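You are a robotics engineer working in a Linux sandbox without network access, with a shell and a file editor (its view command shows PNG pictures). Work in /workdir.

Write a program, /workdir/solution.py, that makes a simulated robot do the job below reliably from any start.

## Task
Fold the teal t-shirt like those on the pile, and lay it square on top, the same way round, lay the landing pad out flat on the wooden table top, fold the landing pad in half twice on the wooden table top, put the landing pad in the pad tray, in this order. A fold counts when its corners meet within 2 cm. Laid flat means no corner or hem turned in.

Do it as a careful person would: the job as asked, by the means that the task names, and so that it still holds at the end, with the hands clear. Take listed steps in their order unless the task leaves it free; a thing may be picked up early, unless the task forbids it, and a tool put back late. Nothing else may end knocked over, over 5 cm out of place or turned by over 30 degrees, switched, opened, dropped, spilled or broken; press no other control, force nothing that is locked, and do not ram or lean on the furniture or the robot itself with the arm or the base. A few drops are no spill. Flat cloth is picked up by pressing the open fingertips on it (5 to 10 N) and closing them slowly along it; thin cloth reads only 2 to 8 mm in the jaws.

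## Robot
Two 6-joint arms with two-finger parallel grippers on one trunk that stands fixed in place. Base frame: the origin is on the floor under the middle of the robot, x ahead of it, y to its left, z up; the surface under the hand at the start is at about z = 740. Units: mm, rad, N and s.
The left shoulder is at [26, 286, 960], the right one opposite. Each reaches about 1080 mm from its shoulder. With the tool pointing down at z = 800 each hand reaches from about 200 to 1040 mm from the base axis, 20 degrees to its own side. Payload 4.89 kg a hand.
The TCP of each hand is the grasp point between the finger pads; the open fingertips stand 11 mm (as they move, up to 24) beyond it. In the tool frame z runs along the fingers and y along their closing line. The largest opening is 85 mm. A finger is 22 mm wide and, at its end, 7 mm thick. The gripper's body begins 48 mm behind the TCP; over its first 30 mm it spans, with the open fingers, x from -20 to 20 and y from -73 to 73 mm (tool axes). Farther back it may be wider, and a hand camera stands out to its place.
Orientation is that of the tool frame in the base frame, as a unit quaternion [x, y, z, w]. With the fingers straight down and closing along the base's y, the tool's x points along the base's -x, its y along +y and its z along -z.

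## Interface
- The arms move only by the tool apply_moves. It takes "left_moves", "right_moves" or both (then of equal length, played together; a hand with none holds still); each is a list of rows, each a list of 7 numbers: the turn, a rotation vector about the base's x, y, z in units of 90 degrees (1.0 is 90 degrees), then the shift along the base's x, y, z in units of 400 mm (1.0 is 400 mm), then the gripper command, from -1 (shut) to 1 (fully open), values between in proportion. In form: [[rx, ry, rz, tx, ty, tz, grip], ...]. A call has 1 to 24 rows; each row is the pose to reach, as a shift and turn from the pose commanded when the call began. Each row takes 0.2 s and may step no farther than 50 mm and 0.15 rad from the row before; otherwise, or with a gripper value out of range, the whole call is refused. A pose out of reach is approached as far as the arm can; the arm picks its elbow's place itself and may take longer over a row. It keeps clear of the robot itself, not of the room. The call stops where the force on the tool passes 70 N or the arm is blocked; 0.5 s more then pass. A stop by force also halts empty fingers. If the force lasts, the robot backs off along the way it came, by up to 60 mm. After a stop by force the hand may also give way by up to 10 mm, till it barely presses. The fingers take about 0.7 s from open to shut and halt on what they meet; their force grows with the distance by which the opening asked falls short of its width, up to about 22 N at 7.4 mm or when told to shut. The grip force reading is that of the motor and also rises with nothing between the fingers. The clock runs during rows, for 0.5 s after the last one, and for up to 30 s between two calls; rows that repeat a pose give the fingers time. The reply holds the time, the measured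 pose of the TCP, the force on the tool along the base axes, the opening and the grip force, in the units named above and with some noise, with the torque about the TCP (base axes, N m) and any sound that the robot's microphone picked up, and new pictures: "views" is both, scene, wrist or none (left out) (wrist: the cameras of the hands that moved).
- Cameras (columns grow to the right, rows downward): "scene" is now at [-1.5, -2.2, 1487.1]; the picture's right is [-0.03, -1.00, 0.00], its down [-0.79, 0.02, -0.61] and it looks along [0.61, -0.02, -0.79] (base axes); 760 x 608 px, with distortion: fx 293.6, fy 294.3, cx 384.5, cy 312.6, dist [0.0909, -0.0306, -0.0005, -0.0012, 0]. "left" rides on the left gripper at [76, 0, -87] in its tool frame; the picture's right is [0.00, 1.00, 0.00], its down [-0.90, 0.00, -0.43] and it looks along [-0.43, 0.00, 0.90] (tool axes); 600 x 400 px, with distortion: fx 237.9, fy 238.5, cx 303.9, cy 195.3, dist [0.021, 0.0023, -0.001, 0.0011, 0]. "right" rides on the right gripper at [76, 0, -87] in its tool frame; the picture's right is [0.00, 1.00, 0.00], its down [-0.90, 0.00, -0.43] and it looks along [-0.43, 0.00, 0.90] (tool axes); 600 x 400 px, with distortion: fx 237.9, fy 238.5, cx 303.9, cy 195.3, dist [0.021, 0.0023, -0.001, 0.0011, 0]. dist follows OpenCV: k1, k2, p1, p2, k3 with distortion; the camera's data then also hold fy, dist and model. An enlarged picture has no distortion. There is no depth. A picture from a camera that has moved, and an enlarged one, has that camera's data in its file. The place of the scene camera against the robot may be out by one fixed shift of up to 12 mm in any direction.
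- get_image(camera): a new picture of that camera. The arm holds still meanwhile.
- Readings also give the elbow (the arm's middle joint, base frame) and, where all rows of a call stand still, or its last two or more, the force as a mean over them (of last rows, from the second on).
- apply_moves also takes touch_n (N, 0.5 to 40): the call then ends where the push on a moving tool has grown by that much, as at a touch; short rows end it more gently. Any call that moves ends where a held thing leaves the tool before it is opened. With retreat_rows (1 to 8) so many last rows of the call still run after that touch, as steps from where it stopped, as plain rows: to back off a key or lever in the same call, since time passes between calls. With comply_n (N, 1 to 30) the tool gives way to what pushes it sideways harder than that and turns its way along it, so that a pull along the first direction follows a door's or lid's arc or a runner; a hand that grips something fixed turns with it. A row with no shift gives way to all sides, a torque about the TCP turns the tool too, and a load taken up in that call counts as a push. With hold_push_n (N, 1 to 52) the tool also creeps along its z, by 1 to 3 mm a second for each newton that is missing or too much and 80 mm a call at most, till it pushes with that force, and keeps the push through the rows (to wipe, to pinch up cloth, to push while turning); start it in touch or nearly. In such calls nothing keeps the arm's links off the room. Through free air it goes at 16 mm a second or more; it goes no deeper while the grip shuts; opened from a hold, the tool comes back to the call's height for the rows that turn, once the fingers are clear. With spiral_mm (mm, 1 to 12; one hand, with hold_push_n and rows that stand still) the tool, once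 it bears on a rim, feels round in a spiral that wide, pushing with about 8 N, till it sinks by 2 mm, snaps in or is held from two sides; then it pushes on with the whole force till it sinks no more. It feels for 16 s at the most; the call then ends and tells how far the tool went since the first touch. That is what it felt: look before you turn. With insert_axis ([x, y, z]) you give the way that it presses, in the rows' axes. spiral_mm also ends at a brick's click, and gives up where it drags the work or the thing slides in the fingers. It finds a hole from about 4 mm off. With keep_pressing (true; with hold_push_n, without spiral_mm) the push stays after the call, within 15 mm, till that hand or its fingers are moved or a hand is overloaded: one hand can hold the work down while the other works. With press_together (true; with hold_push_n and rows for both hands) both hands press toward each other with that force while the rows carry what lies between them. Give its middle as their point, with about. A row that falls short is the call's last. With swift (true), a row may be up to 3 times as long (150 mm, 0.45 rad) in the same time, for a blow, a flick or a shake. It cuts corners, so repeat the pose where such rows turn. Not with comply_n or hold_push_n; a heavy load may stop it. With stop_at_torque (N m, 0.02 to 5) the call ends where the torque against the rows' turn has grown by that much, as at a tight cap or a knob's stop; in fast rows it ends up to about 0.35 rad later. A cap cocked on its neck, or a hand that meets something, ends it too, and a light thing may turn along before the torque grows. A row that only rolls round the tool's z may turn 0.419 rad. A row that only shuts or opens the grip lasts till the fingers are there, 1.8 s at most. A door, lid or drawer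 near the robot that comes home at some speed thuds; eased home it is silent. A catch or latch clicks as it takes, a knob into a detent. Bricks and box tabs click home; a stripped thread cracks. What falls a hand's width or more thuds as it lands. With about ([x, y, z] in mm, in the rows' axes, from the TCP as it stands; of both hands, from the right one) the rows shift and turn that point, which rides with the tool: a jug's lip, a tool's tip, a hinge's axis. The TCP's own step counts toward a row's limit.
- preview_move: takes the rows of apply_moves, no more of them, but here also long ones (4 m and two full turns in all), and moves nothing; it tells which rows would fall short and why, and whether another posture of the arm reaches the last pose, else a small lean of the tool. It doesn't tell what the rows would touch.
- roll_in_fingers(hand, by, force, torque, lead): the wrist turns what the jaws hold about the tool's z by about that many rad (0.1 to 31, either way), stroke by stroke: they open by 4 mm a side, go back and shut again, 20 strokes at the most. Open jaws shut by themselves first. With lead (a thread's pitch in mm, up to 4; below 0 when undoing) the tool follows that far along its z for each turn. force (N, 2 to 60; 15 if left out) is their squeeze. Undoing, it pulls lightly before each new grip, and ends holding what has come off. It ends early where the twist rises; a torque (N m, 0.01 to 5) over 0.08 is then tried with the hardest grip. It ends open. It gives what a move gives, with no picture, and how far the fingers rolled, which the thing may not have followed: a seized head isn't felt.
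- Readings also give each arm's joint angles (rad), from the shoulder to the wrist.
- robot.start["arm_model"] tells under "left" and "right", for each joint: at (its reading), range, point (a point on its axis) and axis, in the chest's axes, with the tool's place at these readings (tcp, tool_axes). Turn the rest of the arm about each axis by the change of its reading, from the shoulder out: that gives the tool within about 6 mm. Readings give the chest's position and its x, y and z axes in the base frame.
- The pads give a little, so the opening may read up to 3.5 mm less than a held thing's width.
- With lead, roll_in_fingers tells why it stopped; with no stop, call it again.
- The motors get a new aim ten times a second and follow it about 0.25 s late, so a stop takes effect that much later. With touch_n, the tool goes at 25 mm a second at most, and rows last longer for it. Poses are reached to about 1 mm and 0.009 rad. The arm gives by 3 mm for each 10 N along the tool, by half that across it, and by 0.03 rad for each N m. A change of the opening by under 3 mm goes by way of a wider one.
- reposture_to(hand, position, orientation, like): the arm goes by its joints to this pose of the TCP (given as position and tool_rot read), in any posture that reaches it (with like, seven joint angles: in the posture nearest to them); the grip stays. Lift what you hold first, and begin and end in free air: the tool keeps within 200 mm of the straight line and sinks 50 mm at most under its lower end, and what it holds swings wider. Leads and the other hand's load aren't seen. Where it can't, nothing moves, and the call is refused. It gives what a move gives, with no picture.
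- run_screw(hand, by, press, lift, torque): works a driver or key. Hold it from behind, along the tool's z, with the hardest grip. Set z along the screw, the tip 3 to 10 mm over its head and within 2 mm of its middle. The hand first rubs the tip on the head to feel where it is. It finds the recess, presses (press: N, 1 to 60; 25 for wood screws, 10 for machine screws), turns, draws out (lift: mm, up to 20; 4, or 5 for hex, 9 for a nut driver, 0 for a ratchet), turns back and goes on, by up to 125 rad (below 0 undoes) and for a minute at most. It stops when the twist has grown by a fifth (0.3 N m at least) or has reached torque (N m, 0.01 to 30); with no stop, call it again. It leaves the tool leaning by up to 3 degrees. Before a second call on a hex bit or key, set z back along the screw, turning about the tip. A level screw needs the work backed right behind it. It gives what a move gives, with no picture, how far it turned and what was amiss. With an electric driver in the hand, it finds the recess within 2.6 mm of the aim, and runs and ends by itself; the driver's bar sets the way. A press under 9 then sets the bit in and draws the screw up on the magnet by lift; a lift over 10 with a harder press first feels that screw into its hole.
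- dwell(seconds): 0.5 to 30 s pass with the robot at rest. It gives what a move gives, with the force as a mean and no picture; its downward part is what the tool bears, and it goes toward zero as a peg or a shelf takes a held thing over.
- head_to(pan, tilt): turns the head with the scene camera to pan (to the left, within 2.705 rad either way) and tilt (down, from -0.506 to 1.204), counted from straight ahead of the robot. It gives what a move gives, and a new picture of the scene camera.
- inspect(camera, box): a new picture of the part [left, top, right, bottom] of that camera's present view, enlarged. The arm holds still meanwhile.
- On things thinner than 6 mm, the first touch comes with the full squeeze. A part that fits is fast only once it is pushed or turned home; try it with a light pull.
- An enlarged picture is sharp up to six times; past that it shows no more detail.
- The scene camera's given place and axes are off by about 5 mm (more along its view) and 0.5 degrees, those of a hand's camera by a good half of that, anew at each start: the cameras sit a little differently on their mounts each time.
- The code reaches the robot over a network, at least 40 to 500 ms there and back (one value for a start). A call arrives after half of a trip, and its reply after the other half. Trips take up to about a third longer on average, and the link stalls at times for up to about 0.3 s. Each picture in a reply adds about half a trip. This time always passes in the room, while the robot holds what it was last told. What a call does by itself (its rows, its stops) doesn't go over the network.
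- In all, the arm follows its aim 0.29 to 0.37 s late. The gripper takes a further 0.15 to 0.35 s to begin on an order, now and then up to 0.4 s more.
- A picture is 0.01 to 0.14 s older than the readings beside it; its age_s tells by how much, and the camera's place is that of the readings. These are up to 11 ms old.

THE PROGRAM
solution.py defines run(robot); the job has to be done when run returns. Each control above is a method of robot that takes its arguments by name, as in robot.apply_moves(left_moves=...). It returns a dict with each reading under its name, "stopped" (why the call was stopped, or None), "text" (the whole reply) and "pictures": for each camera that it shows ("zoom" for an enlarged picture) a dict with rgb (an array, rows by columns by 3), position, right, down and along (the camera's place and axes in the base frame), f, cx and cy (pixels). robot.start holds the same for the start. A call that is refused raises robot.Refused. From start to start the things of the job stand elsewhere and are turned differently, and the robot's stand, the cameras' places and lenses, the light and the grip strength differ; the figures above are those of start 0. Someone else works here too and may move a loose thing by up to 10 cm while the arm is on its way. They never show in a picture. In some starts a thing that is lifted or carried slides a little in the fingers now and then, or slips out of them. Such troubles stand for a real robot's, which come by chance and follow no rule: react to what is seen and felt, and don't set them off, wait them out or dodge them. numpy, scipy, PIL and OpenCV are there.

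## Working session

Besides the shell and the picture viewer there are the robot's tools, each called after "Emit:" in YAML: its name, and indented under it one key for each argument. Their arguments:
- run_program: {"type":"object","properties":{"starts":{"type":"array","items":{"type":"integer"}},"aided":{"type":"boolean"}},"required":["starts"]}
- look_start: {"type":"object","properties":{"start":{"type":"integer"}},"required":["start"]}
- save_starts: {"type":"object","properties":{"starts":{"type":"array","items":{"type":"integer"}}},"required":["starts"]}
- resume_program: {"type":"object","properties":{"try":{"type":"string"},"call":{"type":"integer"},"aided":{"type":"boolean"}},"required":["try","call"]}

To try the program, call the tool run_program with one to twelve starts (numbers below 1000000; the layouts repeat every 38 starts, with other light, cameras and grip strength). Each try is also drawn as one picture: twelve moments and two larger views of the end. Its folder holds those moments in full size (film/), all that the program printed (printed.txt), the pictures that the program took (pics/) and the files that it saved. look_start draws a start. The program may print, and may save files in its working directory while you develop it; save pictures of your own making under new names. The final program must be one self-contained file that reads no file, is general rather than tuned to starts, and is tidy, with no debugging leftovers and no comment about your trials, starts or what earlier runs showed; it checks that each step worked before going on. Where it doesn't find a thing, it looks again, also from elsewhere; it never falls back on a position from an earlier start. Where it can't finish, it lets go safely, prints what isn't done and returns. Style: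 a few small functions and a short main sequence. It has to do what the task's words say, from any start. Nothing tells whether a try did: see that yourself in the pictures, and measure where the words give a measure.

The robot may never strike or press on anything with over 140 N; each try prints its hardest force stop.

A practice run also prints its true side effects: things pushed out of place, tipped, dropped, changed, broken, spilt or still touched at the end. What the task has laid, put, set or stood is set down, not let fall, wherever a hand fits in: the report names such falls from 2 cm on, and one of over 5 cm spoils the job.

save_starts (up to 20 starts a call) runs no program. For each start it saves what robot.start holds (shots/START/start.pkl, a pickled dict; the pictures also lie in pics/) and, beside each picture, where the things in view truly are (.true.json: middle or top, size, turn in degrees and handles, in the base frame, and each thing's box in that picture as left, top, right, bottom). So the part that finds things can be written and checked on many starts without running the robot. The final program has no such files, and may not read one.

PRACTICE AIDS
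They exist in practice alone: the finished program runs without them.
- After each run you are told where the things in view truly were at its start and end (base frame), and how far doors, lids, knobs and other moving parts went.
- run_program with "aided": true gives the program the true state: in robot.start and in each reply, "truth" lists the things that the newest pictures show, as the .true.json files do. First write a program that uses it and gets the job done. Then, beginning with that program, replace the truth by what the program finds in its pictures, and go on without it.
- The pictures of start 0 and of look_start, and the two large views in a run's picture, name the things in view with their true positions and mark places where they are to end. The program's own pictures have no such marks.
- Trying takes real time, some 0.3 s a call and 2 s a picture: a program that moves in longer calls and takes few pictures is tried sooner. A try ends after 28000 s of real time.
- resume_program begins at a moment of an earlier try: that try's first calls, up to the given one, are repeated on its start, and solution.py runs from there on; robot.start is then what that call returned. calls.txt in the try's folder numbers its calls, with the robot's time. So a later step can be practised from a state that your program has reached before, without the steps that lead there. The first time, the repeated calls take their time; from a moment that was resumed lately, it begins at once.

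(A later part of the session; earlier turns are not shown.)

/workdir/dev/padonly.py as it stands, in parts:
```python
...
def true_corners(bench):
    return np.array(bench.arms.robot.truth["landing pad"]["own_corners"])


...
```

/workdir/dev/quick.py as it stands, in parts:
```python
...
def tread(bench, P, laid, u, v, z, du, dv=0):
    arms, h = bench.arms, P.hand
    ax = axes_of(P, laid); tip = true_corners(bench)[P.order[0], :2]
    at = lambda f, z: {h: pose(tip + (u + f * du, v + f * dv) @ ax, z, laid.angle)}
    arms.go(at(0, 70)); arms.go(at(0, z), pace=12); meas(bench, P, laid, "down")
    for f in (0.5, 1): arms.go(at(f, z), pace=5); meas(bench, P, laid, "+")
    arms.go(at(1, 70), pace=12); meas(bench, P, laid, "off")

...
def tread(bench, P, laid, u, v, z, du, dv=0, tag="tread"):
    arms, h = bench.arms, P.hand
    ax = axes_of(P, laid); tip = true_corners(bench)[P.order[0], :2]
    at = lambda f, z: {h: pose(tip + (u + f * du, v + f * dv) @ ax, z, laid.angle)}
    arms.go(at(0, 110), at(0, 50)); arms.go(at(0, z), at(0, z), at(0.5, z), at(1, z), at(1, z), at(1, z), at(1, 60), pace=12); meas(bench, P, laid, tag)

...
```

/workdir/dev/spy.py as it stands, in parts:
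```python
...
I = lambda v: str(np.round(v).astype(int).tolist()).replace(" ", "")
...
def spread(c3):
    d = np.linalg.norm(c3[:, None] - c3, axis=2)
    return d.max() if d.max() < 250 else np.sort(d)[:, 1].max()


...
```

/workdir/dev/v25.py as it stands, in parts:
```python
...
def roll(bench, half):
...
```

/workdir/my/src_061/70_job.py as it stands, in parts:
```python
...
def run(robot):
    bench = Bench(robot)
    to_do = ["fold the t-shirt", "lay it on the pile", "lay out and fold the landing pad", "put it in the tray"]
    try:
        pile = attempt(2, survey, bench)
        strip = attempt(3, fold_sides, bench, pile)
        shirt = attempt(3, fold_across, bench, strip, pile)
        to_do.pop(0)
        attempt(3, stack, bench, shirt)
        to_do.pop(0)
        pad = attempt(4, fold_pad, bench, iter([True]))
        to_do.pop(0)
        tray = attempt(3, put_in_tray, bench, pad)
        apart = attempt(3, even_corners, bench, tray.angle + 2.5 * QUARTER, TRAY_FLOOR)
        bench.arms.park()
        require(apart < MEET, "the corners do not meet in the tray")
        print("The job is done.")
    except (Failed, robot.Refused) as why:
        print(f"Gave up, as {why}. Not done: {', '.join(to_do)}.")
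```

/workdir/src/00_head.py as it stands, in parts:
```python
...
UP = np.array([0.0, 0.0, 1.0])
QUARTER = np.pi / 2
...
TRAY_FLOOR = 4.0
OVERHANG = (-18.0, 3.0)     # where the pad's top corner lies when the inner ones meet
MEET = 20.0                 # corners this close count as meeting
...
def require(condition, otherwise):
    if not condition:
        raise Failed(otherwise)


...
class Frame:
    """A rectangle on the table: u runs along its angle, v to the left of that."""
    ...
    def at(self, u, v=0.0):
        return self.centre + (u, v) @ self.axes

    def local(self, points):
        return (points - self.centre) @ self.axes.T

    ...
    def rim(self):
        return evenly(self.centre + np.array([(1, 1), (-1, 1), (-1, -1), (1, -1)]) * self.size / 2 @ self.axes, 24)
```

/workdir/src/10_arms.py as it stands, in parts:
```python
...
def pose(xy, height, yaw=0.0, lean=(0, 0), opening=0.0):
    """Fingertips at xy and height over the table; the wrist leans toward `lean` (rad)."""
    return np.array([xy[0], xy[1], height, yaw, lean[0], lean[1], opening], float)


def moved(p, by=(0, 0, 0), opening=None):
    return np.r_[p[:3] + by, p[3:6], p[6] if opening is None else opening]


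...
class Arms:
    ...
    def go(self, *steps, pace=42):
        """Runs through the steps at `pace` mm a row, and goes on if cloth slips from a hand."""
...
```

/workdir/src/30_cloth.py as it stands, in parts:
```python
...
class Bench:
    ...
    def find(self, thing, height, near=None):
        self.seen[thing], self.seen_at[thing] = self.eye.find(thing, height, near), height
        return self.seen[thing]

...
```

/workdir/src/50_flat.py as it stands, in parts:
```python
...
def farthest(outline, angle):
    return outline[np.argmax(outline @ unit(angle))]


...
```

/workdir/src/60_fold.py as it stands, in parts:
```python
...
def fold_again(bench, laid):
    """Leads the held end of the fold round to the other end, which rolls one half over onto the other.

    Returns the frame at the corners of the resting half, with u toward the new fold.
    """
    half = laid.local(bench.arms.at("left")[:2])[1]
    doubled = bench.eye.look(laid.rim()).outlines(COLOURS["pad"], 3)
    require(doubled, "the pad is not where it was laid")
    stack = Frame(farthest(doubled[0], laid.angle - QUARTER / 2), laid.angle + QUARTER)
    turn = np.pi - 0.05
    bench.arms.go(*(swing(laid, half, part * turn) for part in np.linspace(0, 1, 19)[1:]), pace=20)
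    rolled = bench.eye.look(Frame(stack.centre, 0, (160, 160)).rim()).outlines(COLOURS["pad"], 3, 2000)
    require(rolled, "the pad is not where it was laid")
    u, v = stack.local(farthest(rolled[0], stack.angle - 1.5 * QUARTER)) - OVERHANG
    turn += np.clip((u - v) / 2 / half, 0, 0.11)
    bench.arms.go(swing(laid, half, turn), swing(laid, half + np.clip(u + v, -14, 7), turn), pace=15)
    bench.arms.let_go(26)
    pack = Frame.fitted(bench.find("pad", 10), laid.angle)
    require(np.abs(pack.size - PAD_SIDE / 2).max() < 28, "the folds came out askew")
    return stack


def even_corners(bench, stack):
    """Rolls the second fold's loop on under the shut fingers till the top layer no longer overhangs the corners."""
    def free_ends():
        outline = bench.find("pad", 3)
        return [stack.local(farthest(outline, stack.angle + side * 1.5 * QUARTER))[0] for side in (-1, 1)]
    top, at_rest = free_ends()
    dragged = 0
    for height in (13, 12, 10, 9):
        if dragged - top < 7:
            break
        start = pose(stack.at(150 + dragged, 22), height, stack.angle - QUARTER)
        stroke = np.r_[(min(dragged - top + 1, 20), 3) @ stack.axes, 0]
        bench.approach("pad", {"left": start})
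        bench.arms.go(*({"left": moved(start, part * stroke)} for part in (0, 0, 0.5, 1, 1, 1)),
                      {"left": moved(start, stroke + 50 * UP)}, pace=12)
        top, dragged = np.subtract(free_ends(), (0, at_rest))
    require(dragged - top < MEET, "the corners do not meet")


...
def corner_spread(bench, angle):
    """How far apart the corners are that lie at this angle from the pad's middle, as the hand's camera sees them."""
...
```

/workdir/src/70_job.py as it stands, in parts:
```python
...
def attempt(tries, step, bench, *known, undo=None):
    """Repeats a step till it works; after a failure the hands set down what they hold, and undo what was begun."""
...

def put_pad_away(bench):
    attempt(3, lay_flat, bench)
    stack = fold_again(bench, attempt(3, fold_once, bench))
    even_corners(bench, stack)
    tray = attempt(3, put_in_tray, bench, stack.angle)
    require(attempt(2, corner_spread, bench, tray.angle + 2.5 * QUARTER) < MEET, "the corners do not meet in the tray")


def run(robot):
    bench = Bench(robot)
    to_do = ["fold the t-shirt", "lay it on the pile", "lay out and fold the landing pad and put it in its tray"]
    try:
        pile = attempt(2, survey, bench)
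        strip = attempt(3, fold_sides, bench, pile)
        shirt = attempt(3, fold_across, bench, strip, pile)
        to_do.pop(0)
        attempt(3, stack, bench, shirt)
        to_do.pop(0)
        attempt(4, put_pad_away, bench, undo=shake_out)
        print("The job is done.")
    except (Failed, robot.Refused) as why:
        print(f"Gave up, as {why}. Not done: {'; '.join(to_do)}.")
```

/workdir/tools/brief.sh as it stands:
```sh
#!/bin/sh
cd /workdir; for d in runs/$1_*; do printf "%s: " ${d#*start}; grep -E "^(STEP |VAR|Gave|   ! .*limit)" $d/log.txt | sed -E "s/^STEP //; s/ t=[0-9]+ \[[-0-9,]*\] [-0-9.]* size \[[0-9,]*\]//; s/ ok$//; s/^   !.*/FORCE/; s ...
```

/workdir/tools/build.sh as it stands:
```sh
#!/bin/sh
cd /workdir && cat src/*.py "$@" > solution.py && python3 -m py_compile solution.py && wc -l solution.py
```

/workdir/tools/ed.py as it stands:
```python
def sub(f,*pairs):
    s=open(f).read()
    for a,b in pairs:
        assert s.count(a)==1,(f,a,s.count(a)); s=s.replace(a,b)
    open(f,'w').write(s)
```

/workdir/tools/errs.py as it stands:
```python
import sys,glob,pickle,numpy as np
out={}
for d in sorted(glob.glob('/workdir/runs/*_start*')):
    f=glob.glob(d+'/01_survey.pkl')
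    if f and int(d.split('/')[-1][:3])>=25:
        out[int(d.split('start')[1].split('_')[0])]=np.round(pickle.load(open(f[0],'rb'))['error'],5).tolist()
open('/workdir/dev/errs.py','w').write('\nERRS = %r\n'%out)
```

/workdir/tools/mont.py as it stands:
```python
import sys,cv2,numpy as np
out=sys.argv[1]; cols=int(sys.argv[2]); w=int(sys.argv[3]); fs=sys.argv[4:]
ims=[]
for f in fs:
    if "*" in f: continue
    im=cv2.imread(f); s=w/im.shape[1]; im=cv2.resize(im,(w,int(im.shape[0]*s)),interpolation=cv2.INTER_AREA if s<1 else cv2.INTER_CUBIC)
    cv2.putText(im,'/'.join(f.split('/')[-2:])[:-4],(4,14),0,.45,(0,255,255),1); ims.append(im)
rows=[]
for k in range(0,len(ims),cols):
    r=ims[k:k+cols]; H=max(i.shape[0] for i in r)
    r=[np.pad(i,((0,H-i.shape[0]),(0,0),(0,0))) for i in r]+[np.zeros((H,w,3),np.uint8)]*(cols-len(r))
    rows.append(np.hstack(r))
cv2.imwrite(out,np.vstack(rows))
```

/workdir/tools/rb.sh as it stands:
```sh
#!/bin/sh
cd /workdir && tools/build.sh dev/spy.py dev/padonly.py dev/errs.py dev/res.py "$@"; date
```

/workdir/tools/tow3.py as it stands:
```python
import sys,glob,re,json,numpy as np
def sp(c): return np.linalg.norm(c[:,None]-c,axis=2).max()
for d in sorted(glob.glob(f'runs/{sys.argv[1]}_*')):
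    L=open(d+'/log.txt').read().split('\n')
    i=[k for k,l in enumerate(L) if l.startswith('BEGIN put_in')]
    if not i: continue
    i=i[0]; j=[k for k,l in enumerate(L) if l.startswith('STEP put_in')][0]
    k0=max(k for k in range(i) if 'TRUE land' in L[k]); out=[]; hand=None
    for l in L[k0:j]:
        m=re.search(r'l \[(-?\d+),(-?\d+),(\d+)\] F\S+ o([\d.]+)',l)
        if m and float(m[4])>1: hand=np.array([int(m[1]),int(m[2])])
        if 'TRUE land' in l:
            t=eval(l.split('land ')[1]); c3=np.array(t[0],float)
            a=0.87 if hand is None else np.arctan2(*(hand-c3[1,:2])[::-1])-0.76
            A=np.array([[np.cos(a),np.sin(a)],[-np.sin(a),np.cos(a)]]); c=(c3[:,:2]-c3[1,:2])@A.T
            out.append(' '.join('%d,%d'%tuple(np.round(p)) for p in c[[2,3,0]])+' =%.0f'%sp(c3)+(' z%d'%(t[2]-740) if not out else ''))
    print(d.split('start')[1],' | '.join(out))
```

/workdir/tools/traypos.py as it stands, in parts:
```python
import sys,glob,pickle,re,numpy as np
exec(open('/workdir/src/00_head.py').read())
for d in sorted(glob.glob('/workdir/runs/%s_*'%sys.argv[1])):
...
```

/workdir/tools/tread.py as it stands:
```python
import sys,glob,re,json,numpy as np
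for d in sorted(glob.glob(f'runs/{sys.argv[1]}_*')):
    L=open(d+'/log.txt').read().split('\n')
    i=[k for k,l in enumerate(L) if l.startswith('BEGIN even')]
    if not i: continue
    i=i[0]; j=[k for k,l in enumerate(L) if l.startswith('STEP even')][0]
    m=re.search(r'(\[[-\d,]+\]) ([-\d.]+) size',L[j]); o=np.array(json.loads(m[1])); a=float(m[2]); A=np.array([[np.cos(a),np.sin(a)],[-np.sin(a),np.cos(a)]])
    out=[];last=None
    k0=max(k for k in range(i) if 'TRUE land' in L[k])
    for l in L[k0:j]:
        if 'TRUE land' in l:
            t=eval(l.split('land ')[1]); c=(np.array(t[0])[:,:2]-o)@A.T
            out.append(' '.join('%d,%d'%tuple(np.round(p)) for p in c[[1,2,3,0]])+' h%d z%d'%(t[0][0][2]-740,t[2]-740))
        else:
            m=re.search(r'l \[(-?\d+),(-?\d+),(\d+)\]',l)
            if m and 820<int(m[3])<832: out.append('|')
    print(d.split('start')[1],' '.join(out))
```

```bash
cd /workdir
python3 - <<'E'
exec(open('tools/ed.py').read())
sub('src/00_head.py', ("(-18.0, 3.0)", "(-16.0, 5.0)"))
sub('src/60_fold.py',
 ("turn += np.clip((u - v) / 2 / half, 0, 0.11)", "turn += np.clip((u - v) / 2.3 / half, 0, 0.11)"),
 ("np.clip(u + v, -14, 7)", "np.clip(1.6 * (u + v), -19, 0)"),
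 ("    LOGX\n" if False else '''    def free_ends():
        outline = bench.find("pad", 3)
        return [stack.local(farthest(outline, stack.angle + side * 1.5 * QUARTER))[0] for side in (-1, 1)]
    top, at_rest = free_ends()
    dragged = 0
    for height in (13, 12, 10, 9):
        if dragged - top < 7:
            break
        start = pose(stack.at(150 + dragged, 22), height, stack.angle - QUARTER)
        stroke = np.r_[(min(dragged - top + 1, 20), 3) @ stack.axes, 0]
''','''    def overhang():
        return -stack.local(farthest(bench.find("pad", 3), stack.angle - 1.5 * QUARTER))[0]
    over = overhang()
    for height in (13, 12, 10, 9):
        if over < 6:
            break
        start = pose(stack.at(155, 22), height, stack.angle - QUARTER)
        stroke = np.r_[(min(over + 1, 20), -1) @ stack.axes, 0]
'''),
 ('''        top, dragged = np.subtract(free_ends(), (0, at_rest))
    require(dragged - top < MEET, "the corners do not meet")
''','''        over = overhang()
    require(over < MEET, "the corners do not meet")


def fold_pad(bench):
    attempt(3, lay_flat, bench)
    stack = fold_again(bench, attempt(3, fold_once, bench))
    even_corners(bench, stack)
    return stack.angle
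'''))
sub('src/70_job.py',
 ('''def put_pad_away(bench):
    attempt(3, lay_flat, bench)
    stack = fold_again(bench, attempt(3, fold_once, bench))
    even_corners(bench, stack)
    tray = attempt(3, put_in_tray, bench, stack.angle)
    require(attempt(2, corner_spread, bench, tray.angle + 2.5 * QUARTER) < MEET, "the corners do not meet in the tray")


''',''),
 ('"lay out and fold the landing pad and put it in its tray"', '"lay out and fold the landing pad", "put it in the tray"'),
 ('''        attempt(4, put_pad_away, bench, undo=shake_out)
''','''        angle = attempt(3, fold_pad, bench, undo=shake_out)
        to_do.pop(0)
        tray = attempt(3, put_in_tray, bench, angle)
        to_do = ["bring the pad's corners together in the tray"]
        require(attempt(2, corner_spread, bench, tray.angle + 2.5 * QUARTER) < MEET, "the pad's corners have come apart")
'''))
E
cat > dev/x.py <<'E'

STARTS = [76, 78, 79, 80, 83, 84, 85, 86, 88, 89, 92, 98]
VAR = STARTS.index(K); BUDGET = 450
_swing = swing
def swing(frame, half, turn): return _swing(frame, half - 4 * (VAR % 2) * np.sin(turn), turn)

def trial(bench):
    print("VAR", VAR % 2)
    tray = attempt(2, put_in_tray, bench, fold_pad(bench))
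    corner_spread(bench, tray.angle + 2.5 * QUARTER)
E
tools/pb.sh dev/x.py
```

```text
1129 solution.py
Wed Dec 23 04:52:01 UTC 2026
```

Emit:
run_program:
  starts: [76,78,79,80,83,84,85,86,88,89,92,98]
  aided: true

```text
start 76: the program ran to its end; ended at 204 s after 101 calls; force stops 0; side effects: none; picture: runs/071_start76/film.png
truly, at the start (base frame, mm): teal t-shirt middle [606.0, -300.0, 742.0], its own corners (two of the hem, then the upper outer ends) [[375.0, -133.0, 742.0], [375.0, -466.0, 742.0], [721.0, -552.0, 743.0], [721.0, -47.0, 743.0]], the middle of its top edge [809.0, -300.0, 742.0], 100% lying open; landing pad middle [520.0, 118.0, 741.0], its own corners [[302.0, 285.0, 731.0], [355.0, -93.0, 741.0], [729.0, -44.0, 744.0], [675.0, 334.0, 741.0]], 100% lying open; wooden table top top [705.0, -300.0, 740.0], turned -90.0 degrees; pad tray top [910.0, 336.0, 744.0], turned -171.0 degrees
truly, at the end (base frame, mm): teal t-shirt middle [552.0, -921.0, 774.0], its own corners (two of the hem, then the upper outer ends) [[509.0, -937.0, 741.0], [488.0, -967.0, 742.0], [544.0, -987.0, 741.0], [510.0, -891.0, 741.0]], the middle of its top edge [621.0, -979.0, 747.0], 19% lying open; landing pad middle [921.0, 337.0, 750.0], its own corners [[841.0, 234.0, 751.0], [834.0, 247.0, 745.0], [827.0, 250.0, 745.0], [837.0, 250.0, 749.0]], 26% lying open; wooden table top top [705.0, -300.0, 740.0], turned -90.0 degrees; pad tray top [910.0, 336.0, 744.0], turned -171.0 degrees; folded teal t-shirt middle [545.0, -704.0, 771.0], turned -89.0 degrees; folded teal t-shirt middle [555.0, -700.0, 750.0], turned -91.0 degrees

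start 78: the program ran to its end; ended at 233 s after 99 calls; force stops 0; side effects: none; picture: runs/071_start78/film.png
truly, at the start (base frame, mm): teal t-shirt middle [506.0, -150.0, 742.0], its own corners (two of the hem, then the upper outer ends) [[275.0, 17.0, 742.0], [275.0, -317.0, 742.0], [621.0, -402.0, 743.0], [621.0, 102.0, 743.0]], the middle of its top edge [709.0, -150.0, 742.0], 100% lying open; landing pad middle [399.0, 246.0, 740.0], its own corners [[210.0, 445.0, 731.0], [207.0, 63.0, 728.0], [581.0, 54.0, 747.0], [586.0, 435.0, 741.0]], 100% lying open; wooden table top top [605.0, -150.0, 740.0], turned -90.0 degrees; pad tray top [803.0, 288.0, 744.0], turned -163.0 degrees; pad tray middle [803.0, 288.0, 757.0], turned -163.0 degrees; folded teal t-shirt middle [445.0, -555.0, 771.0], turned -89.0 degrees; folded teal t-shirt middle [455.0, -551.0, 750.0], turned -91.0 degrees
truly, at the end (base frame, mm): teal t-shirt middle [442.0, -776.0, 777.0], its own corners (two of the hem, then the upper outer ends) [[381.0, -771.0, 742.0], [365.0, -843.0, 742.0], [453.0, -866.0, 741.0], [434.0, -747.0, 741.0]], the middle of its top edge [464.0, -722.0, 742.0], 20% lying open; landing pad middle [815.0, 282.0, 749.0], its own corners [[754.0, 173.0, 751.0], [758.0, 173.0, 745.0], [741.0, 170.0, 745.0], [756.0, 178.0, 748.0]], 27% lying open; wooden table top top [605.0, -150.0, 740.0], turned -90.0 degrees; pad tray top [803.0, 288.0, 744.0], turned -163.0 degrees; folded teal t-shirt middle [445.0, -555.0, 771.0], turned -89.0 degrees; folded teal t-shirt middle [455.0, -551.0, 750.0], turned -91.0 degrees

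start 79: the program ran to its end; ended at 215 s after 99 calls; force stops 0; side effects: none; picture: runs/071_start79/film.png
truly, at the start (base frame, mm): teal t-shirt middle [606.0, -150.0, 742.0], its own corners (two of the hem, then the upper outer ends) [[375.0, 17.0, 742.0], [375.0, -316.0, 742.0], [721.0, -402.0, 743.0], [721.0, 102.0, 743.0]], the middle of its top edge [809.0, -150.0, 742.0], 100% lying open; landing pad middle [483.0, 261.0, 739.0], its own corners [[313.0, 435.0, 686.0], [313.0, 56.0, 731.0], [686.0, 92.0, 748.0], [644.0, 471.0, 741.0]], 100% lying open; wooden table top top [705.0, -150.0, 740.0], turned -90.0 degrees; pad tray top [868.0, 253.0, 744.0], turned 1.0 degrees; pad tray middle [868.0, 253.0, 757.0], turned 1.0 degrees; folded teal t-shirt middle [545.0, -555.0, 771.0], turned -89.0 degrees; folded teal t-shirt middle [555.0, -551.0, 750.0], turned -91.0 degrees
truly, at the end (base frame, mm): teal t-shirt middle [553.0, -766.0, 768.0], its own corners (two of the hem, then the upper outer ends) [[500.0, -827.0, 742.0], [476.0, -852.0, 742.0], [540.0, -851.0, 741.0], [518.0, -748.0, 741.0]], the middle of its top edge [599.0, -847.0, 757.0], 22% lying open; landing pad middle [883.0, 250.0, 748.0], its own corners [[800.0, 154.0, 750.0], [794.0, 161.0, 745.0], [781.0, 166.0, 745.0], [800.0, 160.0, 748.0]], 28% lying open; wooden table top top [705.0, -150.0, 740.0], turned -90.0 degrees; pad tray top [868.0, 253.0, 744.0], turned 1.0 degrees; folded teal t-shirt middle [545.0, -555.0, 771.0], turned -89.0 degrees; folded teal t-shirt middle [555.0, -551.0, 750.0], turned -91.0 degrees

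start 80: the program ran to its end; ended at 209 s after 100 calls; force stops 0; side effects: none; picture: runs/071_start80/film.png
truly, at the start (base frame, mm): teal t-shirt middle [606.0, -300.0, 742.0], its own corners (two of the hem, then the upper outer ends) [[375.0, -133.0, 742.0], [375.0, -466.0, 742.0], [721.0, -552.0, 743.0], [721.0, -47.0, 742.0]], the middle of its top edge [809.0, -300.0, 742.0], 100% lying open; landing pad middle [531.0, 105.0, 741.0], its own corners [[324.0, 289.0, 741.0], [350.0, -92.0, 741.0], [727.0, -72.0, 746.0], [702.0, 308.0, 741.0]], 100% lying open; wooden table top top [705.0, -300.0, 740.0], turned -90.0 degrees; pad tray top [895.0, 173.0, 744.0], turned -64.0 degrees; pad tray middle [895.0, 173.0, 757.0], turned -64.0 degrees; folded teal t-shirt middle [545.0, -704.0, 771.0], turned -89.0 degrees; folded teal t-shirt middle [555.0, -700.0, 750.0], turned -91.0 degrees
truly, at the end (base frame, mm): teal t-shirt middle [544.0, -891.0, 778.0], its own corners (two of the hem, then the upper outer ends) [[477.0, -858.0, 741.0], [496.0, -948.0, 742.0], [552.0, -917.0, 741.0], [567.0, -801.0, 741.0]], the middle of its top edge [630.0, -904.0, 743.0], 17% lying open; landing pad middle [901.0, 177.0, 749.0], its own corners [[850.0, 63.0, 751.0], [838.0, 66.0, 745.0], [826.0, 68.0, 746.0], [847.0, 72.0, 749.0]], 28% lying open; wooden table top top [705.0, -300.0, 740.0], turned -90.0 degrees; pad tray top [895.0, 173.0, 744.0], turned -64.0 degrees; folded teal t-shirt middle [545.0, -704.0, 771.0], turned -89.0 degrees; folded teal t-shirt middle [555.0, -700.0, 750.0], turned -91.0 degrees

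start 83: the program ran to its end; ended at 244 s after 115 calls; force stops 0; side effects: none; picture: runs/071_start83/film.png
truly, at the start (base frame, mm): teal t-shirt middle [556.0, -200.0, 742.0], its own corners (two of the hem, then the upper outer ends) [[325.0, -33.0, 742.0], [325.0, -366.0, 742.0], [671.0, -452.0, 743.0], [671.0, 52.0, 743.0]], the middle of its top edge [759.0, -200.0, 742.0], 100% lying open; landing pad middle [432.0, 218.0, 739.0], its own corners [[259.0, 431.0, 727.0], [267.0, 52.0, 686.0], [598.0, 13.0, 749.0], [631.0, 393.0, 741.0]], 99% lying open; wooden table top top [655.0, -200.0, 740.0], turned -90.0 degrees; pad tray top [787.0, 396.0, 744.0], turned 6.0 degrees; pad tray middle [787.0, 396.0, 757.0], turned 6.0 degrees
truly, at the end (base frame, mm): teal t-shirt middle [496.0, -822.0, 775.0], its own corners (two of the hem, then the upper outer ends) [[424.0, -758.0, 742.0], [428.0, -876.0, 742.0], [484.0, -871.0, 741.0], [496.0, -798.0, 741.0]], the middle of its top edge [544.0, -821.0, 743.0], 20% lying open; landing pad middle [798.0, 400.0, 749.0], its own corners [[718.0, 306.0, 751.0], [710.0, 310.0, 745.0], [695.0, 312.0, 745.0], [717.0, 314.0, 748.0]], 28% lying open; wooden table top top [655.0, -200.0, 740.0], turned -90.0 degrees; pad tray top [788.0, 397.0, 744.0], turned 6.0 degrees; folded teal t-shirt middle [495.0, -605.0, 771.0], turned -89.0 degrees; folded teal t-shirt middle [505.0, -601.0, 750.0], turned -91.0 degrees; pad tray middle [788.0, 397.0, 757.0], turned 6.0 degrees

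start 84: the program ran to its end; ended at 248 s after 117 calls; force stops 0; side effects: none; picture: runs/071_start84/film.png
truly, at the start (base frame, mm): teal t-shirt middle [506.0, -250.0, 742.0], its own corners (two of the hem, then the upper outer ends) [[275.0, -83.0, 742.0], [275.0, -416.0, 742.0], [621.0, -502.0, 743.0], [621.0, 2.0, 743.0]], the middle of its top edge [709.0, -250.0, 742.0], 100% lying open; landing pad middle [379.0, 159.0, 738.0], its own corners [[212.0, 336.0, 685.0], [209.0, -44.0, 726.0], [580.0, -13.0, 748.0], [543.0, 367.0, 741.0]], 98% lying open; wooden table top top [605.0, -250.0, 740.0], turned -90.0 degrees; pad tray top [732.0, 375.0, 744.0], turned -18.0 degrees; pad tray middle [732.0, 375.0, 757.0], turned -18.0 degrees
truly, at the end (base frame, mm): teal t-shirt middle [435.0, -862.0, 765.0], its own corners (two of the hem, then the upper outer ends) [[382.0, -885.0, 742.0], [422.0, -923.0, 742.0], [444.0, -975.0, 741.0], [411.0, -818.0, 741.0]], the middle of its top edge [481.0, -937.0, 751.0], 22% lying open; landing pad middle [739.0, 371.0, 749.0], its own corners [[622.0, 328.0, 750.0], [626.0, 315.0, 745.0], [613.0, 326.0, 746.0], [629.0, 327.0, 748.0]], 28% lying open; wooden table top top [605.0, -250.0, 740.0], turned -90.0 degrees; pad tray top [732.0, 375.0, 744.0], turned -18.0 degrees; folded teal t-shirt middle [445.0, -655.0, 771.0], turned -89.0 degrees; folded teal t-shirt middle [455.0, -651.0, 750.0], turned -91.0 degrees; pad tray middle [732.0, 375.0, 757.0], turned -18.0 degrees

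start 85: the program ran to its end; ended at 241 s after 116 calls; force stops 0; side effects: none; picture: runs/071_start85/film.png
truly, at the start (base frame, mm): teal t-shirt middle [556.0, -200.0, 742.0], its own corners (two of the hem, then the upper outer ends) [[325.0, -33.0, 742.0], [325.0, -367.0, 742.0], [671.0, -452.0, 743.0], [671.0, 52.0, 743.0]], the middle of its top edge [759.0, -200.0, 742.0], 100% lying open; landing pad middle [457.0, 218.0, 740.0], its own corners [[319.0, 458.0, 741.0], [259.0, 90.0, 690.0], [587.0, -12.0, 747.0], [684.0, 356.0, 741.0]], 100% lying open; wooden table top top [655.0, -200.0, 740.0], turned -90.0 degrees; pad tray top [830.0, 377.0, 744.0], turned 174.0 degrees; pad tray middle [830.0, 377.0, 757.0], turned 174.0 degrees
truly, at the end (base frame, mm): teal t-shirt middle [494.0, -828.0, 775.0], its own corners (two of the hem, then the upper outer ends) [[442.0, -833.0, 741.0], [401.0, -906.0, 742.0], [516.0, -913.0, 741.0], [481.0, -802.0, 741.0]], the middle of its top edge [514.0, -768.0, 746.0], 20% lying open; landing pad middle [843.0, 383.0, 749.0], its own corners [[730.0, 317.0, 750.0], [741.0, 311.0, 745.0], [736.0, 319.0, 747.0], [740.0, 321.0, 748.0]], 26% lying open; wooden table top top [655.0, -200.0, 740.0], turned -90.0 degrees; pad tray top [831.0, 377.0, 744.0], turned 174.0 degrees; folded teal t-shirt middle [495.0, -605.0, 771.0], turned -89.0 degrees; folded teal t-shirt middle [505.0, -601.0, 750.0], turned -91.0 degrees

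start 86: the program ran to its end; ended at 196 s after 99 calls; force stops 0; side effects: none; picture: runs/071_start86/film.png
truly, at the start (base frame, mm): teal t-shirt middle [606.0, -100.0, 742.0], its own corners (two of the hem, then the upper outer ends) [[375.0, 67.0, 742.0], [375.0, -266.0, 742.0], [721.0, -352.0, 743.0], [721.0, 152.0, 743.0]], the middle of its top edge [809.0, -100.0, 742.0], 100% lying open; landing pad middle [505.0, 331.0, 741.0], its own corners [[309.0, 525.0, 733.0], [315.0, 143.0, 738.0], [692.0, 144.0, 749.0], [686.0, 526.0, 741.0]], 100% lying open; wooden table top top [705.0, -100.0, 740.0], turned -90.0 degrees; pad tray top [856.0, 327.0, 744.0], turned -1.0 degrees; folded teal t-shirt middle [545.0, -505.0, 771.0], turned -89.0 degrees; folded teal t-shirt middle [555.0, -501.0, 750.0], turned -91.0 degrees; pad tray middle [856.0, 327.0, 757.0], turned -1.0 degrees
truly, at the end (base frame, mm): teal t-shirt middle [538.0, -713.0, 769.0], its own corners (two of the hem, then the upper outer ends) [[475.0, -749.0, 742.0], [443.0, -780.0, 742.0], [541.0, -798.0, 741.0], [540.0, -698.0, 741.0]], the middle of its top edge [575.0, -757.0, 753.0], 20% lying open; landing pad middle [873.0, 333.0, 750.0], its own corners [[769.0, 256.0, 750.0], [781.0, 249.0, 745.0], [777.0, 251.0, 746.0], [779.0, 254.0, 748.0]], 26% lying open; wooden table top top [705.0, -100.0, 740.0], turned -90.0 degrees; pad tray top [856.0, 327.0, 744.0], turned -1.0 degrees; folded teal t-shirt middle [545.0, -505.0, 771.0], turned -89.0 degrees; folded teal t-shirt middle [555.0, -501.0, 750.0], turned -91.0 degrees

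start 88: the program ran to its end; ended at 218 s after 109 calls; force stops 0; side effects: none; picture: runs/071_start88/film.png
truly, at the start (base frame, mm): teal t-shirt middle [656.0, -200.0, 742.0], its own corners (two of the hem, then the upper outer ends) [[425.0, -33.0, 742.0], [425.0, -367.0, 742.0], [771.0, -452.0, 743.0], [771.0, 52.0, 743.0]], the middle of its top edge [859.0, -200.0, 742.0], 100% lying open; landing pad middle [559.0, 209.0, 741.0], its own corners [[356.0, 395.0, 732.0], [376.0, 14.0, 741.0], [754.0, 30.0, 752.0], [732.0, 410.0, 741.0]], 100% lying open; wooden table top top [755.0, -200.0, 740.0], turned -90.0 degrees; pad tray top [894.0, 444.0, 744.0], turned -5.0 degrees; pad tray middle [894.0, 444.0, 757.0], turned -5.0 degrees; folded teal t-shirt middle [595.0, -605.0, 771.0], turned -89.0 degrees; folded teal t-shirt middle [605.0, -601.0, 750.0], turned -91.0 degrees
truly, at the end (base frame, mm): teal t-shirt middle [599.0, -819.0, 772.0], its own corners (two of the hem, then the upper outer ends) [[504.0, -846.0, 742.0], [504.0, -904.0, 742.0], [594.0, -897.0, 741.0], [584.0, -788.0, 741.0]], the middle of its top edge [628.0, -856.0, 742.0], 20% lying open; landing pad middle [910.0, 447.0, 750.0], its own corners [[809.0, 364.0, 750.0], [818.0, 362.0, 745.0], [814.0, 367.0, 746.0], [821.0, 366.0, 748.0]], 26% lying open; wooden table top top [755.0, -200.0, 740.0], turned -90.0 degrees; pad tray top [894.0, 444.0, 744.0], turned -5.0 degrees; folded teal t-shirt middle [595.0, -605.0, 771.0], turned -89.0 degrees; folded teal t-shirt middle [605.0, -601.0, 750.0], turned -91.0 degrees

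start 89: the program ran to its end; ended at 203 s after 100 calls; force stops 0; side effects: none; picture: runs/071_start89/film.png
truly, at the start (base frame, mm): teal t-shirt middle [656.0, -150.0, 742.0], its own corners (two of the hem, then the upper outer ends) [[425.0, 17.0, 742.0], [425.0, -316.0, 742.0], [771.0, -402.0, 743.0], [771.0, 102.0, 743.0]], the middle of its top edge [859.0, -150.0, 742.0], 100% lying open; landing pad middle [537.0, 264.0, 739.0], its own corners [[363.0, 434.0, 687.0], [367.0, 57.0, 738.0], [742.0, 98.0, 748.0], [695.0, 477.0, 741.0]], 100% lying open; wooden table top top [755.0, -150.0, 740.0], turned -90.0 degrees; pad tray top [918.0, 357.0, 744.0], turned -106.0 degrees; folded teal t-shirt middle [595.0, -555.0, 771.0], turned -89.0 degrees; folded teal t-shirt middle [605.0, -551.0, 750.0], turned -91.0 degrees
truly, at the end (base frame, mm): teal t-shirt middle [600.0, -784.0, 774.0], its own corners (two of the hem, then the upper outer ends) [[527.0, -747.0, 741.0], [518.0, -822.0, 741.0], [612.0, -858.0, 741.0], [592.0, -716.0, 741.0]], the middle of its top edge [641.0, -740.0, 742.0], 19% lying open; landing pad middle [922.0, 343.0, 750.0], its own corners [[812.0, 273.0, 751.0], [815.0, 274.0, 745.0], [815.0, 274.0, 747.0], [825.0, 271.0, 748.0]], 26% lying open; wooden table top top [755.0, -150.0, 740.0], turned -90.0 degrees; pad tray top [918.0, 357.0, 744.0], turned -105.0 degrees; folded teal t-shirt middle [595.0, -555.0, 771.0], turned -89.0 degrees; folded teal t-shirt middle [605.0, -551.0, 750.0], turned -91.0 degrees

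start 92: the program ran to its end; ended at 215 s after 108 calls; force stops 0; side effects: none; picture: runs/071_start92/film.png
truly, at the start (base frame, mm): teal t-shirt middle [606.0, -200.0, 742.0], its own corners (two of the hem, then the upper outer ends) [[375.0, -33.0, 742.0], [375.0, -366.0, 742.0], [721.0, -452.0, 743.0], [721.0, 52.0, 743.0]], the middle of its top edge [809.0, -200.0, 742.0], 100% lying open; landing pad middle [511.0, 218.0, 741.0], its own corners [[309.0, 405.0, 733.0], [327.0, 24.0, 741.0], [705.0, 38.0, 751.0], [685.0, 418.0, 741.0]], 100% lying open; wooden table top top [705.0, -200.0, 740.0], turned -90.0 degrees; pad tray top [870.0, 402.0, 744.0], turned 13.0 degrees
truly, at the end (base frame, mm): teal t-shirt middle [533.0, -844.0, 772.0], its own corners (two of the hem, then the upper outer ends) [[487.0, -820.0, 741.0], [421.0, -893.0, 742.0], [546.0, -913.0, 741.0], [556.0, -815.0, 741.0]], the middle of its top edge [570.0, -747.0, 747.0], 20% lying open; landing pad middle [878.0, 398.0, 750.0], its own corners [[810.0, 288.0, 750.0], [811.0, 288.0, 745.0], [813.0, 291.0, 747.0], [820.0, 292.0, 748.0]], 25% lying open; wooden table top top [705.0, -200.0, 740.0], turned -90.0 degrees; pad tray top [870.0, 402.0, 744.0], turned 13.0 degrees; folded teal t-shirt middle [545.0, -605.0, 771.0], turned -89.0 degrees; folded teal t-shirt middle [555.0, -601.0, 750.0], turned -91.0 degrees

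start 98: the program ran to its end; ended at 207 s after 108 calls; force stops 0; side effects: none; picture: runs/071_start98/film.png
truly, at the start (base frame, mm): teal t-shirt middle [656.0, -250.0, 742.0], its own corners (two of the hem, then the upper outer ends) [[425.0, -83.0, 742.0], [425.0, -416.0, 742.0], [771.0, -502.0, 743.0], [771.0, 3.0, 743.0]], the middle of its top edge [859.0, -250.0, 742.0], 100% lying open; landing pad middle [545.0, 165.0, 739.0], its own corners [[396.0, 399.0, 741.0], [366.0, 26.0, 683.0], [683.0, -58.0, 753.0], [764.0, 313.0, 741.0]], 100% lying open; wooden table top top [755.0, -250.0, 740.0], turned -90.0 degrees; pad tray top [905.0, 350.0, 744.0], turned 34.0 degrees; pad tray middle [905.0, 350.0, 757.0], turned 34.0 degrees; folded teal t-shirt middle [595.0, -654.0, 771.0], turned -89.0 degrees; folded teal t-shirt middle [605.0, -650.0, 750.0], turned -91.0 degrees
truly, at the end (base frame, mm): teal t-shirt middle [598.0, -879.0, 775.0], its own corners (two of the hem, then the upper outer ends) [[534.0, -886.0, 741.0], [492.0, -953.0, 742.0], [608.0, -968.0, 741.0], [580.0, -851.0, 741.0]], the middle of its top edge [620.0, -817.0, 742.0], 20% lying open; landing pad middle [923.0, 354.0, 750.0], its own corners [[891.0, 228.0, 752.0], [896.0, 229.0, 745.0], [897.0, 230.0, 747.0], [900.0, 237.0, 748.0]], 26% lying open; wooden table top top [755.0, -250.0, 740.0], turned -90.0 degrees; pad tray top [905.0, 350.0, 744.0], turned 34.0 degrees; folded teal t-shirt middle [595.0, -654.0, 771.0], turned -89.0 degrees; folded teal t-shirt middle [605.0, -650.0, 750.0], turned -91.0 degrees
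```

```bash
cd /workdir; python3 tools/roll.py 071 | cut -d'|' -f2- | paste <(ls -d runs/071_* | sed 's/.*start//') -; python3 tools/tread.py 071; python3 tools/tow3.py 071; python3 tools/mont.py my/m1.png 4 400 runs/071_*/*put_in_tray.png
```

```text
76	 G4,165 -1,1 -16,1 -9,-11 -23,-13 z62 | G23,171 -1,1 -15,1 -9,3 -23,2 z54 | z52
78	 G6,164 0,0 -15,-2 5,-14 -13,-15 z48 | G10,173 0,0 -14,-2 -5,-4 -23,-4 z47 | z47
79	 G0,163 1,1 -13,5 1,-14 -20,-13 z46 | G22,174 1,1 -12,5 -4,2 -23,4 z41 | z40
80	 G3,163 2,1 -11,2 7,-14 -15,-14 z46 | G19,174 2,1 -11,2 -3,0 -24,3 z42 | z41
83	 G4,159 0,0 -16,1 3,-16 -17,-17 z62 | G21,172 0,0 -16,1 -4,2 -22,3 z53 | z52
84	 G5,161 1,0 -13,1 10,-15 -8,-16 z47 | G9,173 1,0 -13,1 -1,-3 -19,-3 z47 | z46
85	 G4,167 1,1 -10,4 1,-9 -20,-12 z40 | G22,176 1,1 -10,4 -7,6 -26,6 z39 | z36
86	 G4,166 1,0 -11,0 0,-11 -16,-11 z43 | G18,175 1,0 -10,1 -6,0 -22,3 z39 | z40
88	 G3,165 1,0 -10,4 1,-11 -18,-13 z41 | G24,171 1,0 -10,4 -3,2 -21,2 z39 | z35
89	 G6,159 0,0 -14,-3 6,-18 -16,-19 z48 | G17,169 0,0 -14,-3 0,-6 -23,-4 z44 | z44
92	 G8,162 1,0 -13,2 8,-14 -8,-16 z47 | G13,173 1,0 -12,3 -5,-2 -23,-1 z46 | z44
98	 G0,159 0,0 -16,0 2,-15 -19,-19 z39 | G20,172 0,0 -15,1 -8,1 -26,2 z39 | z34
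76 8,5 -7,5 -1,7 -14,6 h5 z54 | 9,5 -5,5 -1,7 0,-4 h7 z46
78 8,6 -7,5 3,3 -15,3 h3 z47 | 18,0 4,-3 14,-4 0,-6 h6 z46
79 8,-2 -5,3 3,-1 -16,1 h3 z41 | 11,-4 -3,1 14,-7 0,-9 h6 z37
80 8,1 -5,3 3,1 -18,4 h3 z42 | 21,-7 9,-6 17,-6 -1,-7 h5 z40
83 9,2 -8,3 5,4 -14,5 h3 z53 | 9,1 -8,3 11,1 -2,-1 h7 z44
84 5,3 -9,4 3,0 -16,0 h3 z47 | 19,-4 5,-5 17,-9 0,-9 h3 z45
85 8,-2 -2,1 1,3 -18,3 h1 z39 | 25,-11 14,-9 17,-6 2,-12 h3 z36
86 8,0 -3,1 0,0 -16,3 h6 z39 | 18,-6 7,-6 12,-6 -1,-6 h7 z39
88 4,0 -7,3 0,1 -18,2 h1 z39 | 23,-10 11,-7 18,-9 0,-11 h1 z35
89 8,8 -7,5 7,2 -15,4 h4 z44 | 19,1 4,-3 18,-4 1,-6 h5 z42
92 8,0 -5,3 1,-2 -16,-1 h1 z46 | 23,-9 10,-7 17,-11 2,-12 h3 z44
98 11,3 -4,3 3,4 -15,4 h1 z39 | | 22,-5 7,-4 15,-3 0,-6 h4 z34
76 -14,0 -10,2 -9,-9 =14 z46 | -15,0 -10,3 -10,-9 =15 | -7,4 3,3 8,-12 =23
78 -14,-3 -5,-4 -18,-6 =20 z46 | -15,-1 -5,-1 -19,-1 =20 | -16,-1 -6,-1 -20,1 =20 | -17,1 -1,5 -5,1 =17
79 -14,5 3,-3 -11,-5 =19 z37 | -14,4 3,-2 -11,-2 =19 | -13,5 6,0 6,-7 =23
80 -12,0 -4,0 -22,0 =22 z40 | -13,1 -5,0 -22,3 =22 | -13,2 -1,2 -9,3 =13 | -12,5 10,4 9,-5 =24
83 -17,1 1,0 -11,-3 =19 z44 | -17,1 1,0 -10,-1 =19 | -16,2 7,4 7,-2 =24
84 -14,0 -3,-5 -20,-5 =20 z45 | -13,3 -2,3 -18,6 =19 | -14,4 1,7 -16,10 =19 | -16,5 -2,12 -9,11 =17
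85 -11,2 -7,4 -23,-1 =23 z36 | -10,3 -7,5 -23,2 =24 | -10,3 -7,5 -23,2 =23 | -9,3 -7,6 -23,4 =23 | -7,7 -3,11 -13,4 =15
86 -11,0 -6,0 -19,-1 =20 z39 | -12,1 -8,1 -20,1 =21 | -12,3 -7,3 -20,4 =21 | -4,3 -2,5 -13,6 =15
88 -12,3 -5,1 -23,-1 =23 z35 | -12,5 -5,4 -22,5 =23 | -11,5 -4,3 -22,5 =22 | -4,4 3,4 -9,1 =12
89 -15,-4 0,-6 -18,-7 =19 z42 | -15,-3 -1,-4 -18,-4 =19 | -16,0 -2,-2 -20,-1 =20 | -15,2 -2,-2 -20,1 =20 | 0,1 10,0 -3,-1 =14 | 0,0 10,0 -3,-2 =13
92 -13,2 -6,-2 -21,-2 =22 z44 | -13,2 -7,-2 -22,-1 =22 | -14,3 -7,2 -23,5 =24 | 3,3 10,2 -1,0 =11
98 -15,1 -8,1 -22,-2 =22 z34 | -16,0 -8,1 -23,-1 =23 | -15,0 -8,3 -22,2 =23 | 1,0 8,5 -5,3 =14
```

View /workdir/my/m1.png

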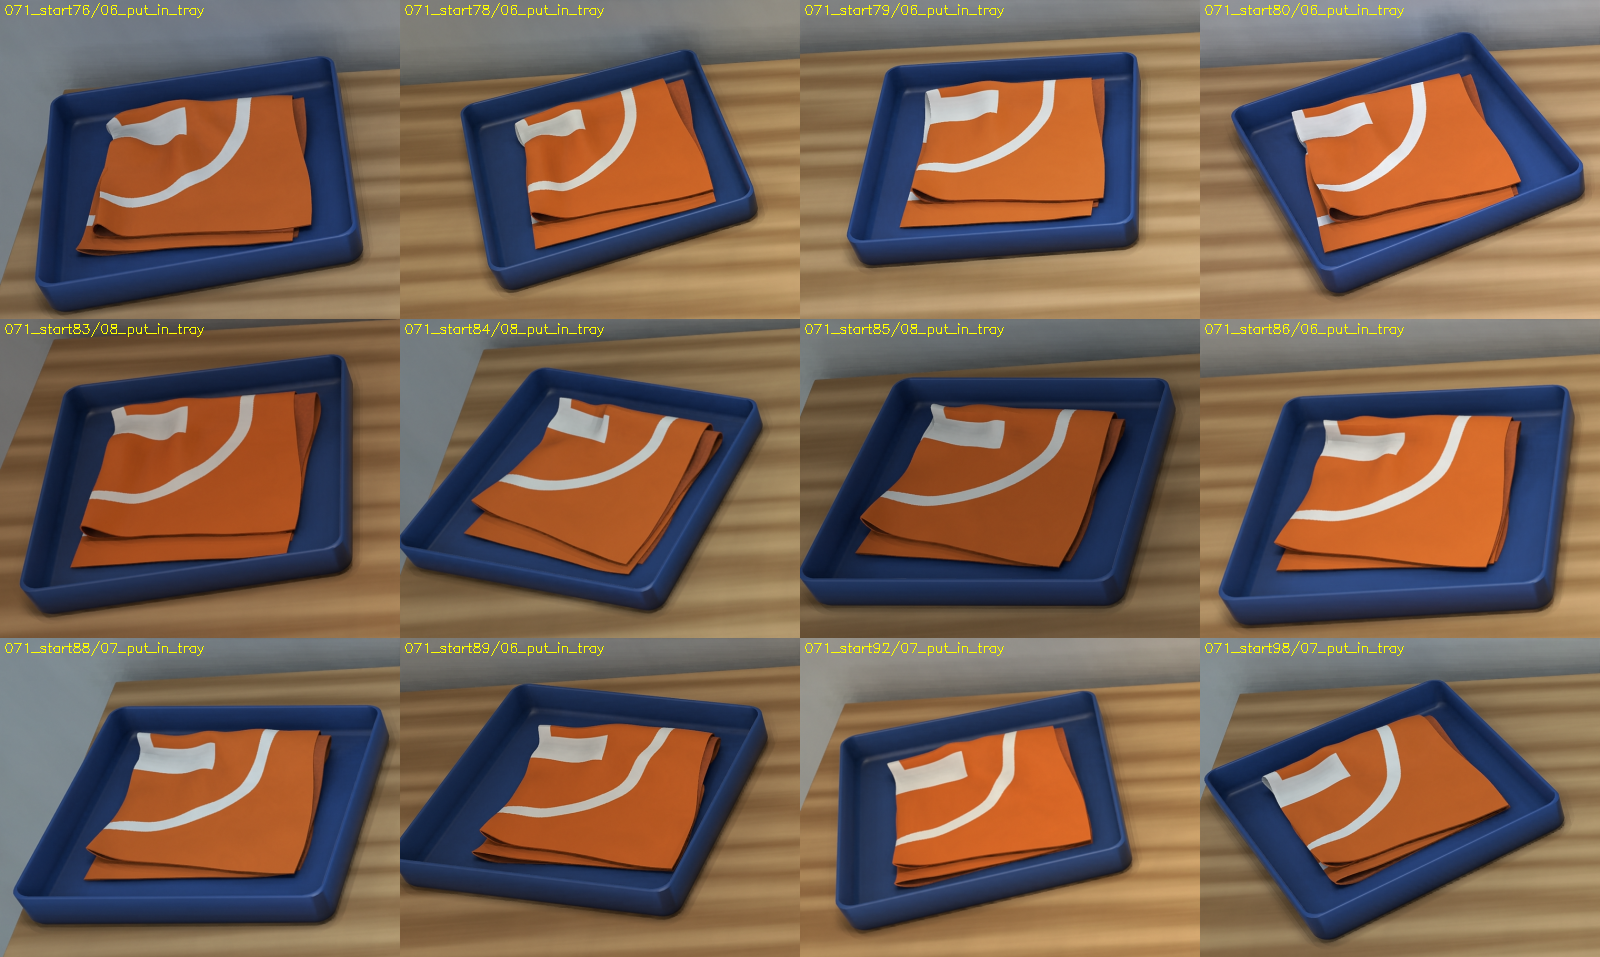

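```bash
cd /workdir
grep -h "BEGIN even" runs/071_start88/log.txt runs/070_start80/log.txt runs/070_start77/log.txt runs/070_start140/log.txt; grep -n -A3 -B3 -E "^ *7[0-9][ :]" runs/071_start88/calls.txt | cut -c1-80 | sed -n 1,16p
cat > dev/x.py <<'E'

def tread(bench, f, u, v, h, du, dv, dh=0, lean=0, yaw=0, pace=12):
    c = true_corners(bench); l0 = f.local(c[:, :2])
    g = Frame(f.at(*(l0[1] - (8, 2))), f.angle + (l0[1][0] - 8) / 190)
    start = pose(g.at(u, v), h, g.angle - QUARTER + yaw, lean * g.axes[0])
    stroke = np.r_[(du, dv) @ g.axes, dh]
    bench.arms.go({"left": moved(start, 60 * UP)})
    bench.arms.go(*({"left": moved(start, part * stroke)} for part in (0, 0, 0.5, 1, 1, 1)), {"left": moved(start, stroke + 50 * UP)}, pace=pace)
    c = true_corners(bench); l = f.local(c[:, :2])
    print("STEP m", (u, v, h, du, dv, dh, lean, yaw), "moved", I((l - l0)[[1, 2, 3, 0]]), "now", I(l[[2, 3, 0]] - l[1]), "%.0f" % spread(c))
    return l[0][0] - l[1][0] > -14

def resumed(bench):
    c = true_corners(bench)
    f = Frame(Frame(c[1, :2], 0.87).at(-8, -2), 0.87)
    bench.arms.go({"left": pose(f.at(150, 22), 140, f.angle - QUARTER)})
    for t in TREADS:
        if tread(bench, f, *t): break
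TREADS = [(150, 22, 18, 15, 6), (150, 22, 16, 15, 6), (145, 22, 14, 15, 8), (135, 22, 12, 15, 8), (125, 22, 10, 15, 8)]
E
tools/rb.sh dev/x.py; cat tools/last.sh
```

```text
BEGIN even_corners #78
BEGIN even_corners #70
BEGIN even_corners #273
BEGIN even_corners #183
BEGIN even_corners #69
67-67 138.9 s inspect
68-68 139.4 s inspect
69-69 145.5 s apply_moves
70:70 149.8 s apply_moves
71:71 150.0 s inspect
72:72 151.8 s apply_moves
73:73 153.2 s apply_moves
74:74 154.6 s apply_moves
75:75 160.2 s apply_moves
76:76 161.4 s apply_moves
77:77 161.5 s inspect
78:78 162.0 s inspect
79:79 162.5 s inspect
80-80 163.0 s inspect
81-81 167.9 s apply_moves
82-82 168.1 s inspect
1124 solution.py
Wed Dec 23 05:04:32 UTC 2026
#!/bin/sh
cd /workdir && date; d=$(ls -d runs/* | tail -1); echo $d; rm -f $d/*take_doubled.png; grep -E "STEP|Gave|   !|Error" $d/log.txt | cut -c1-200; python3 tools/mont.py my/m.png 4 400 $d/[0-9]*.png
```

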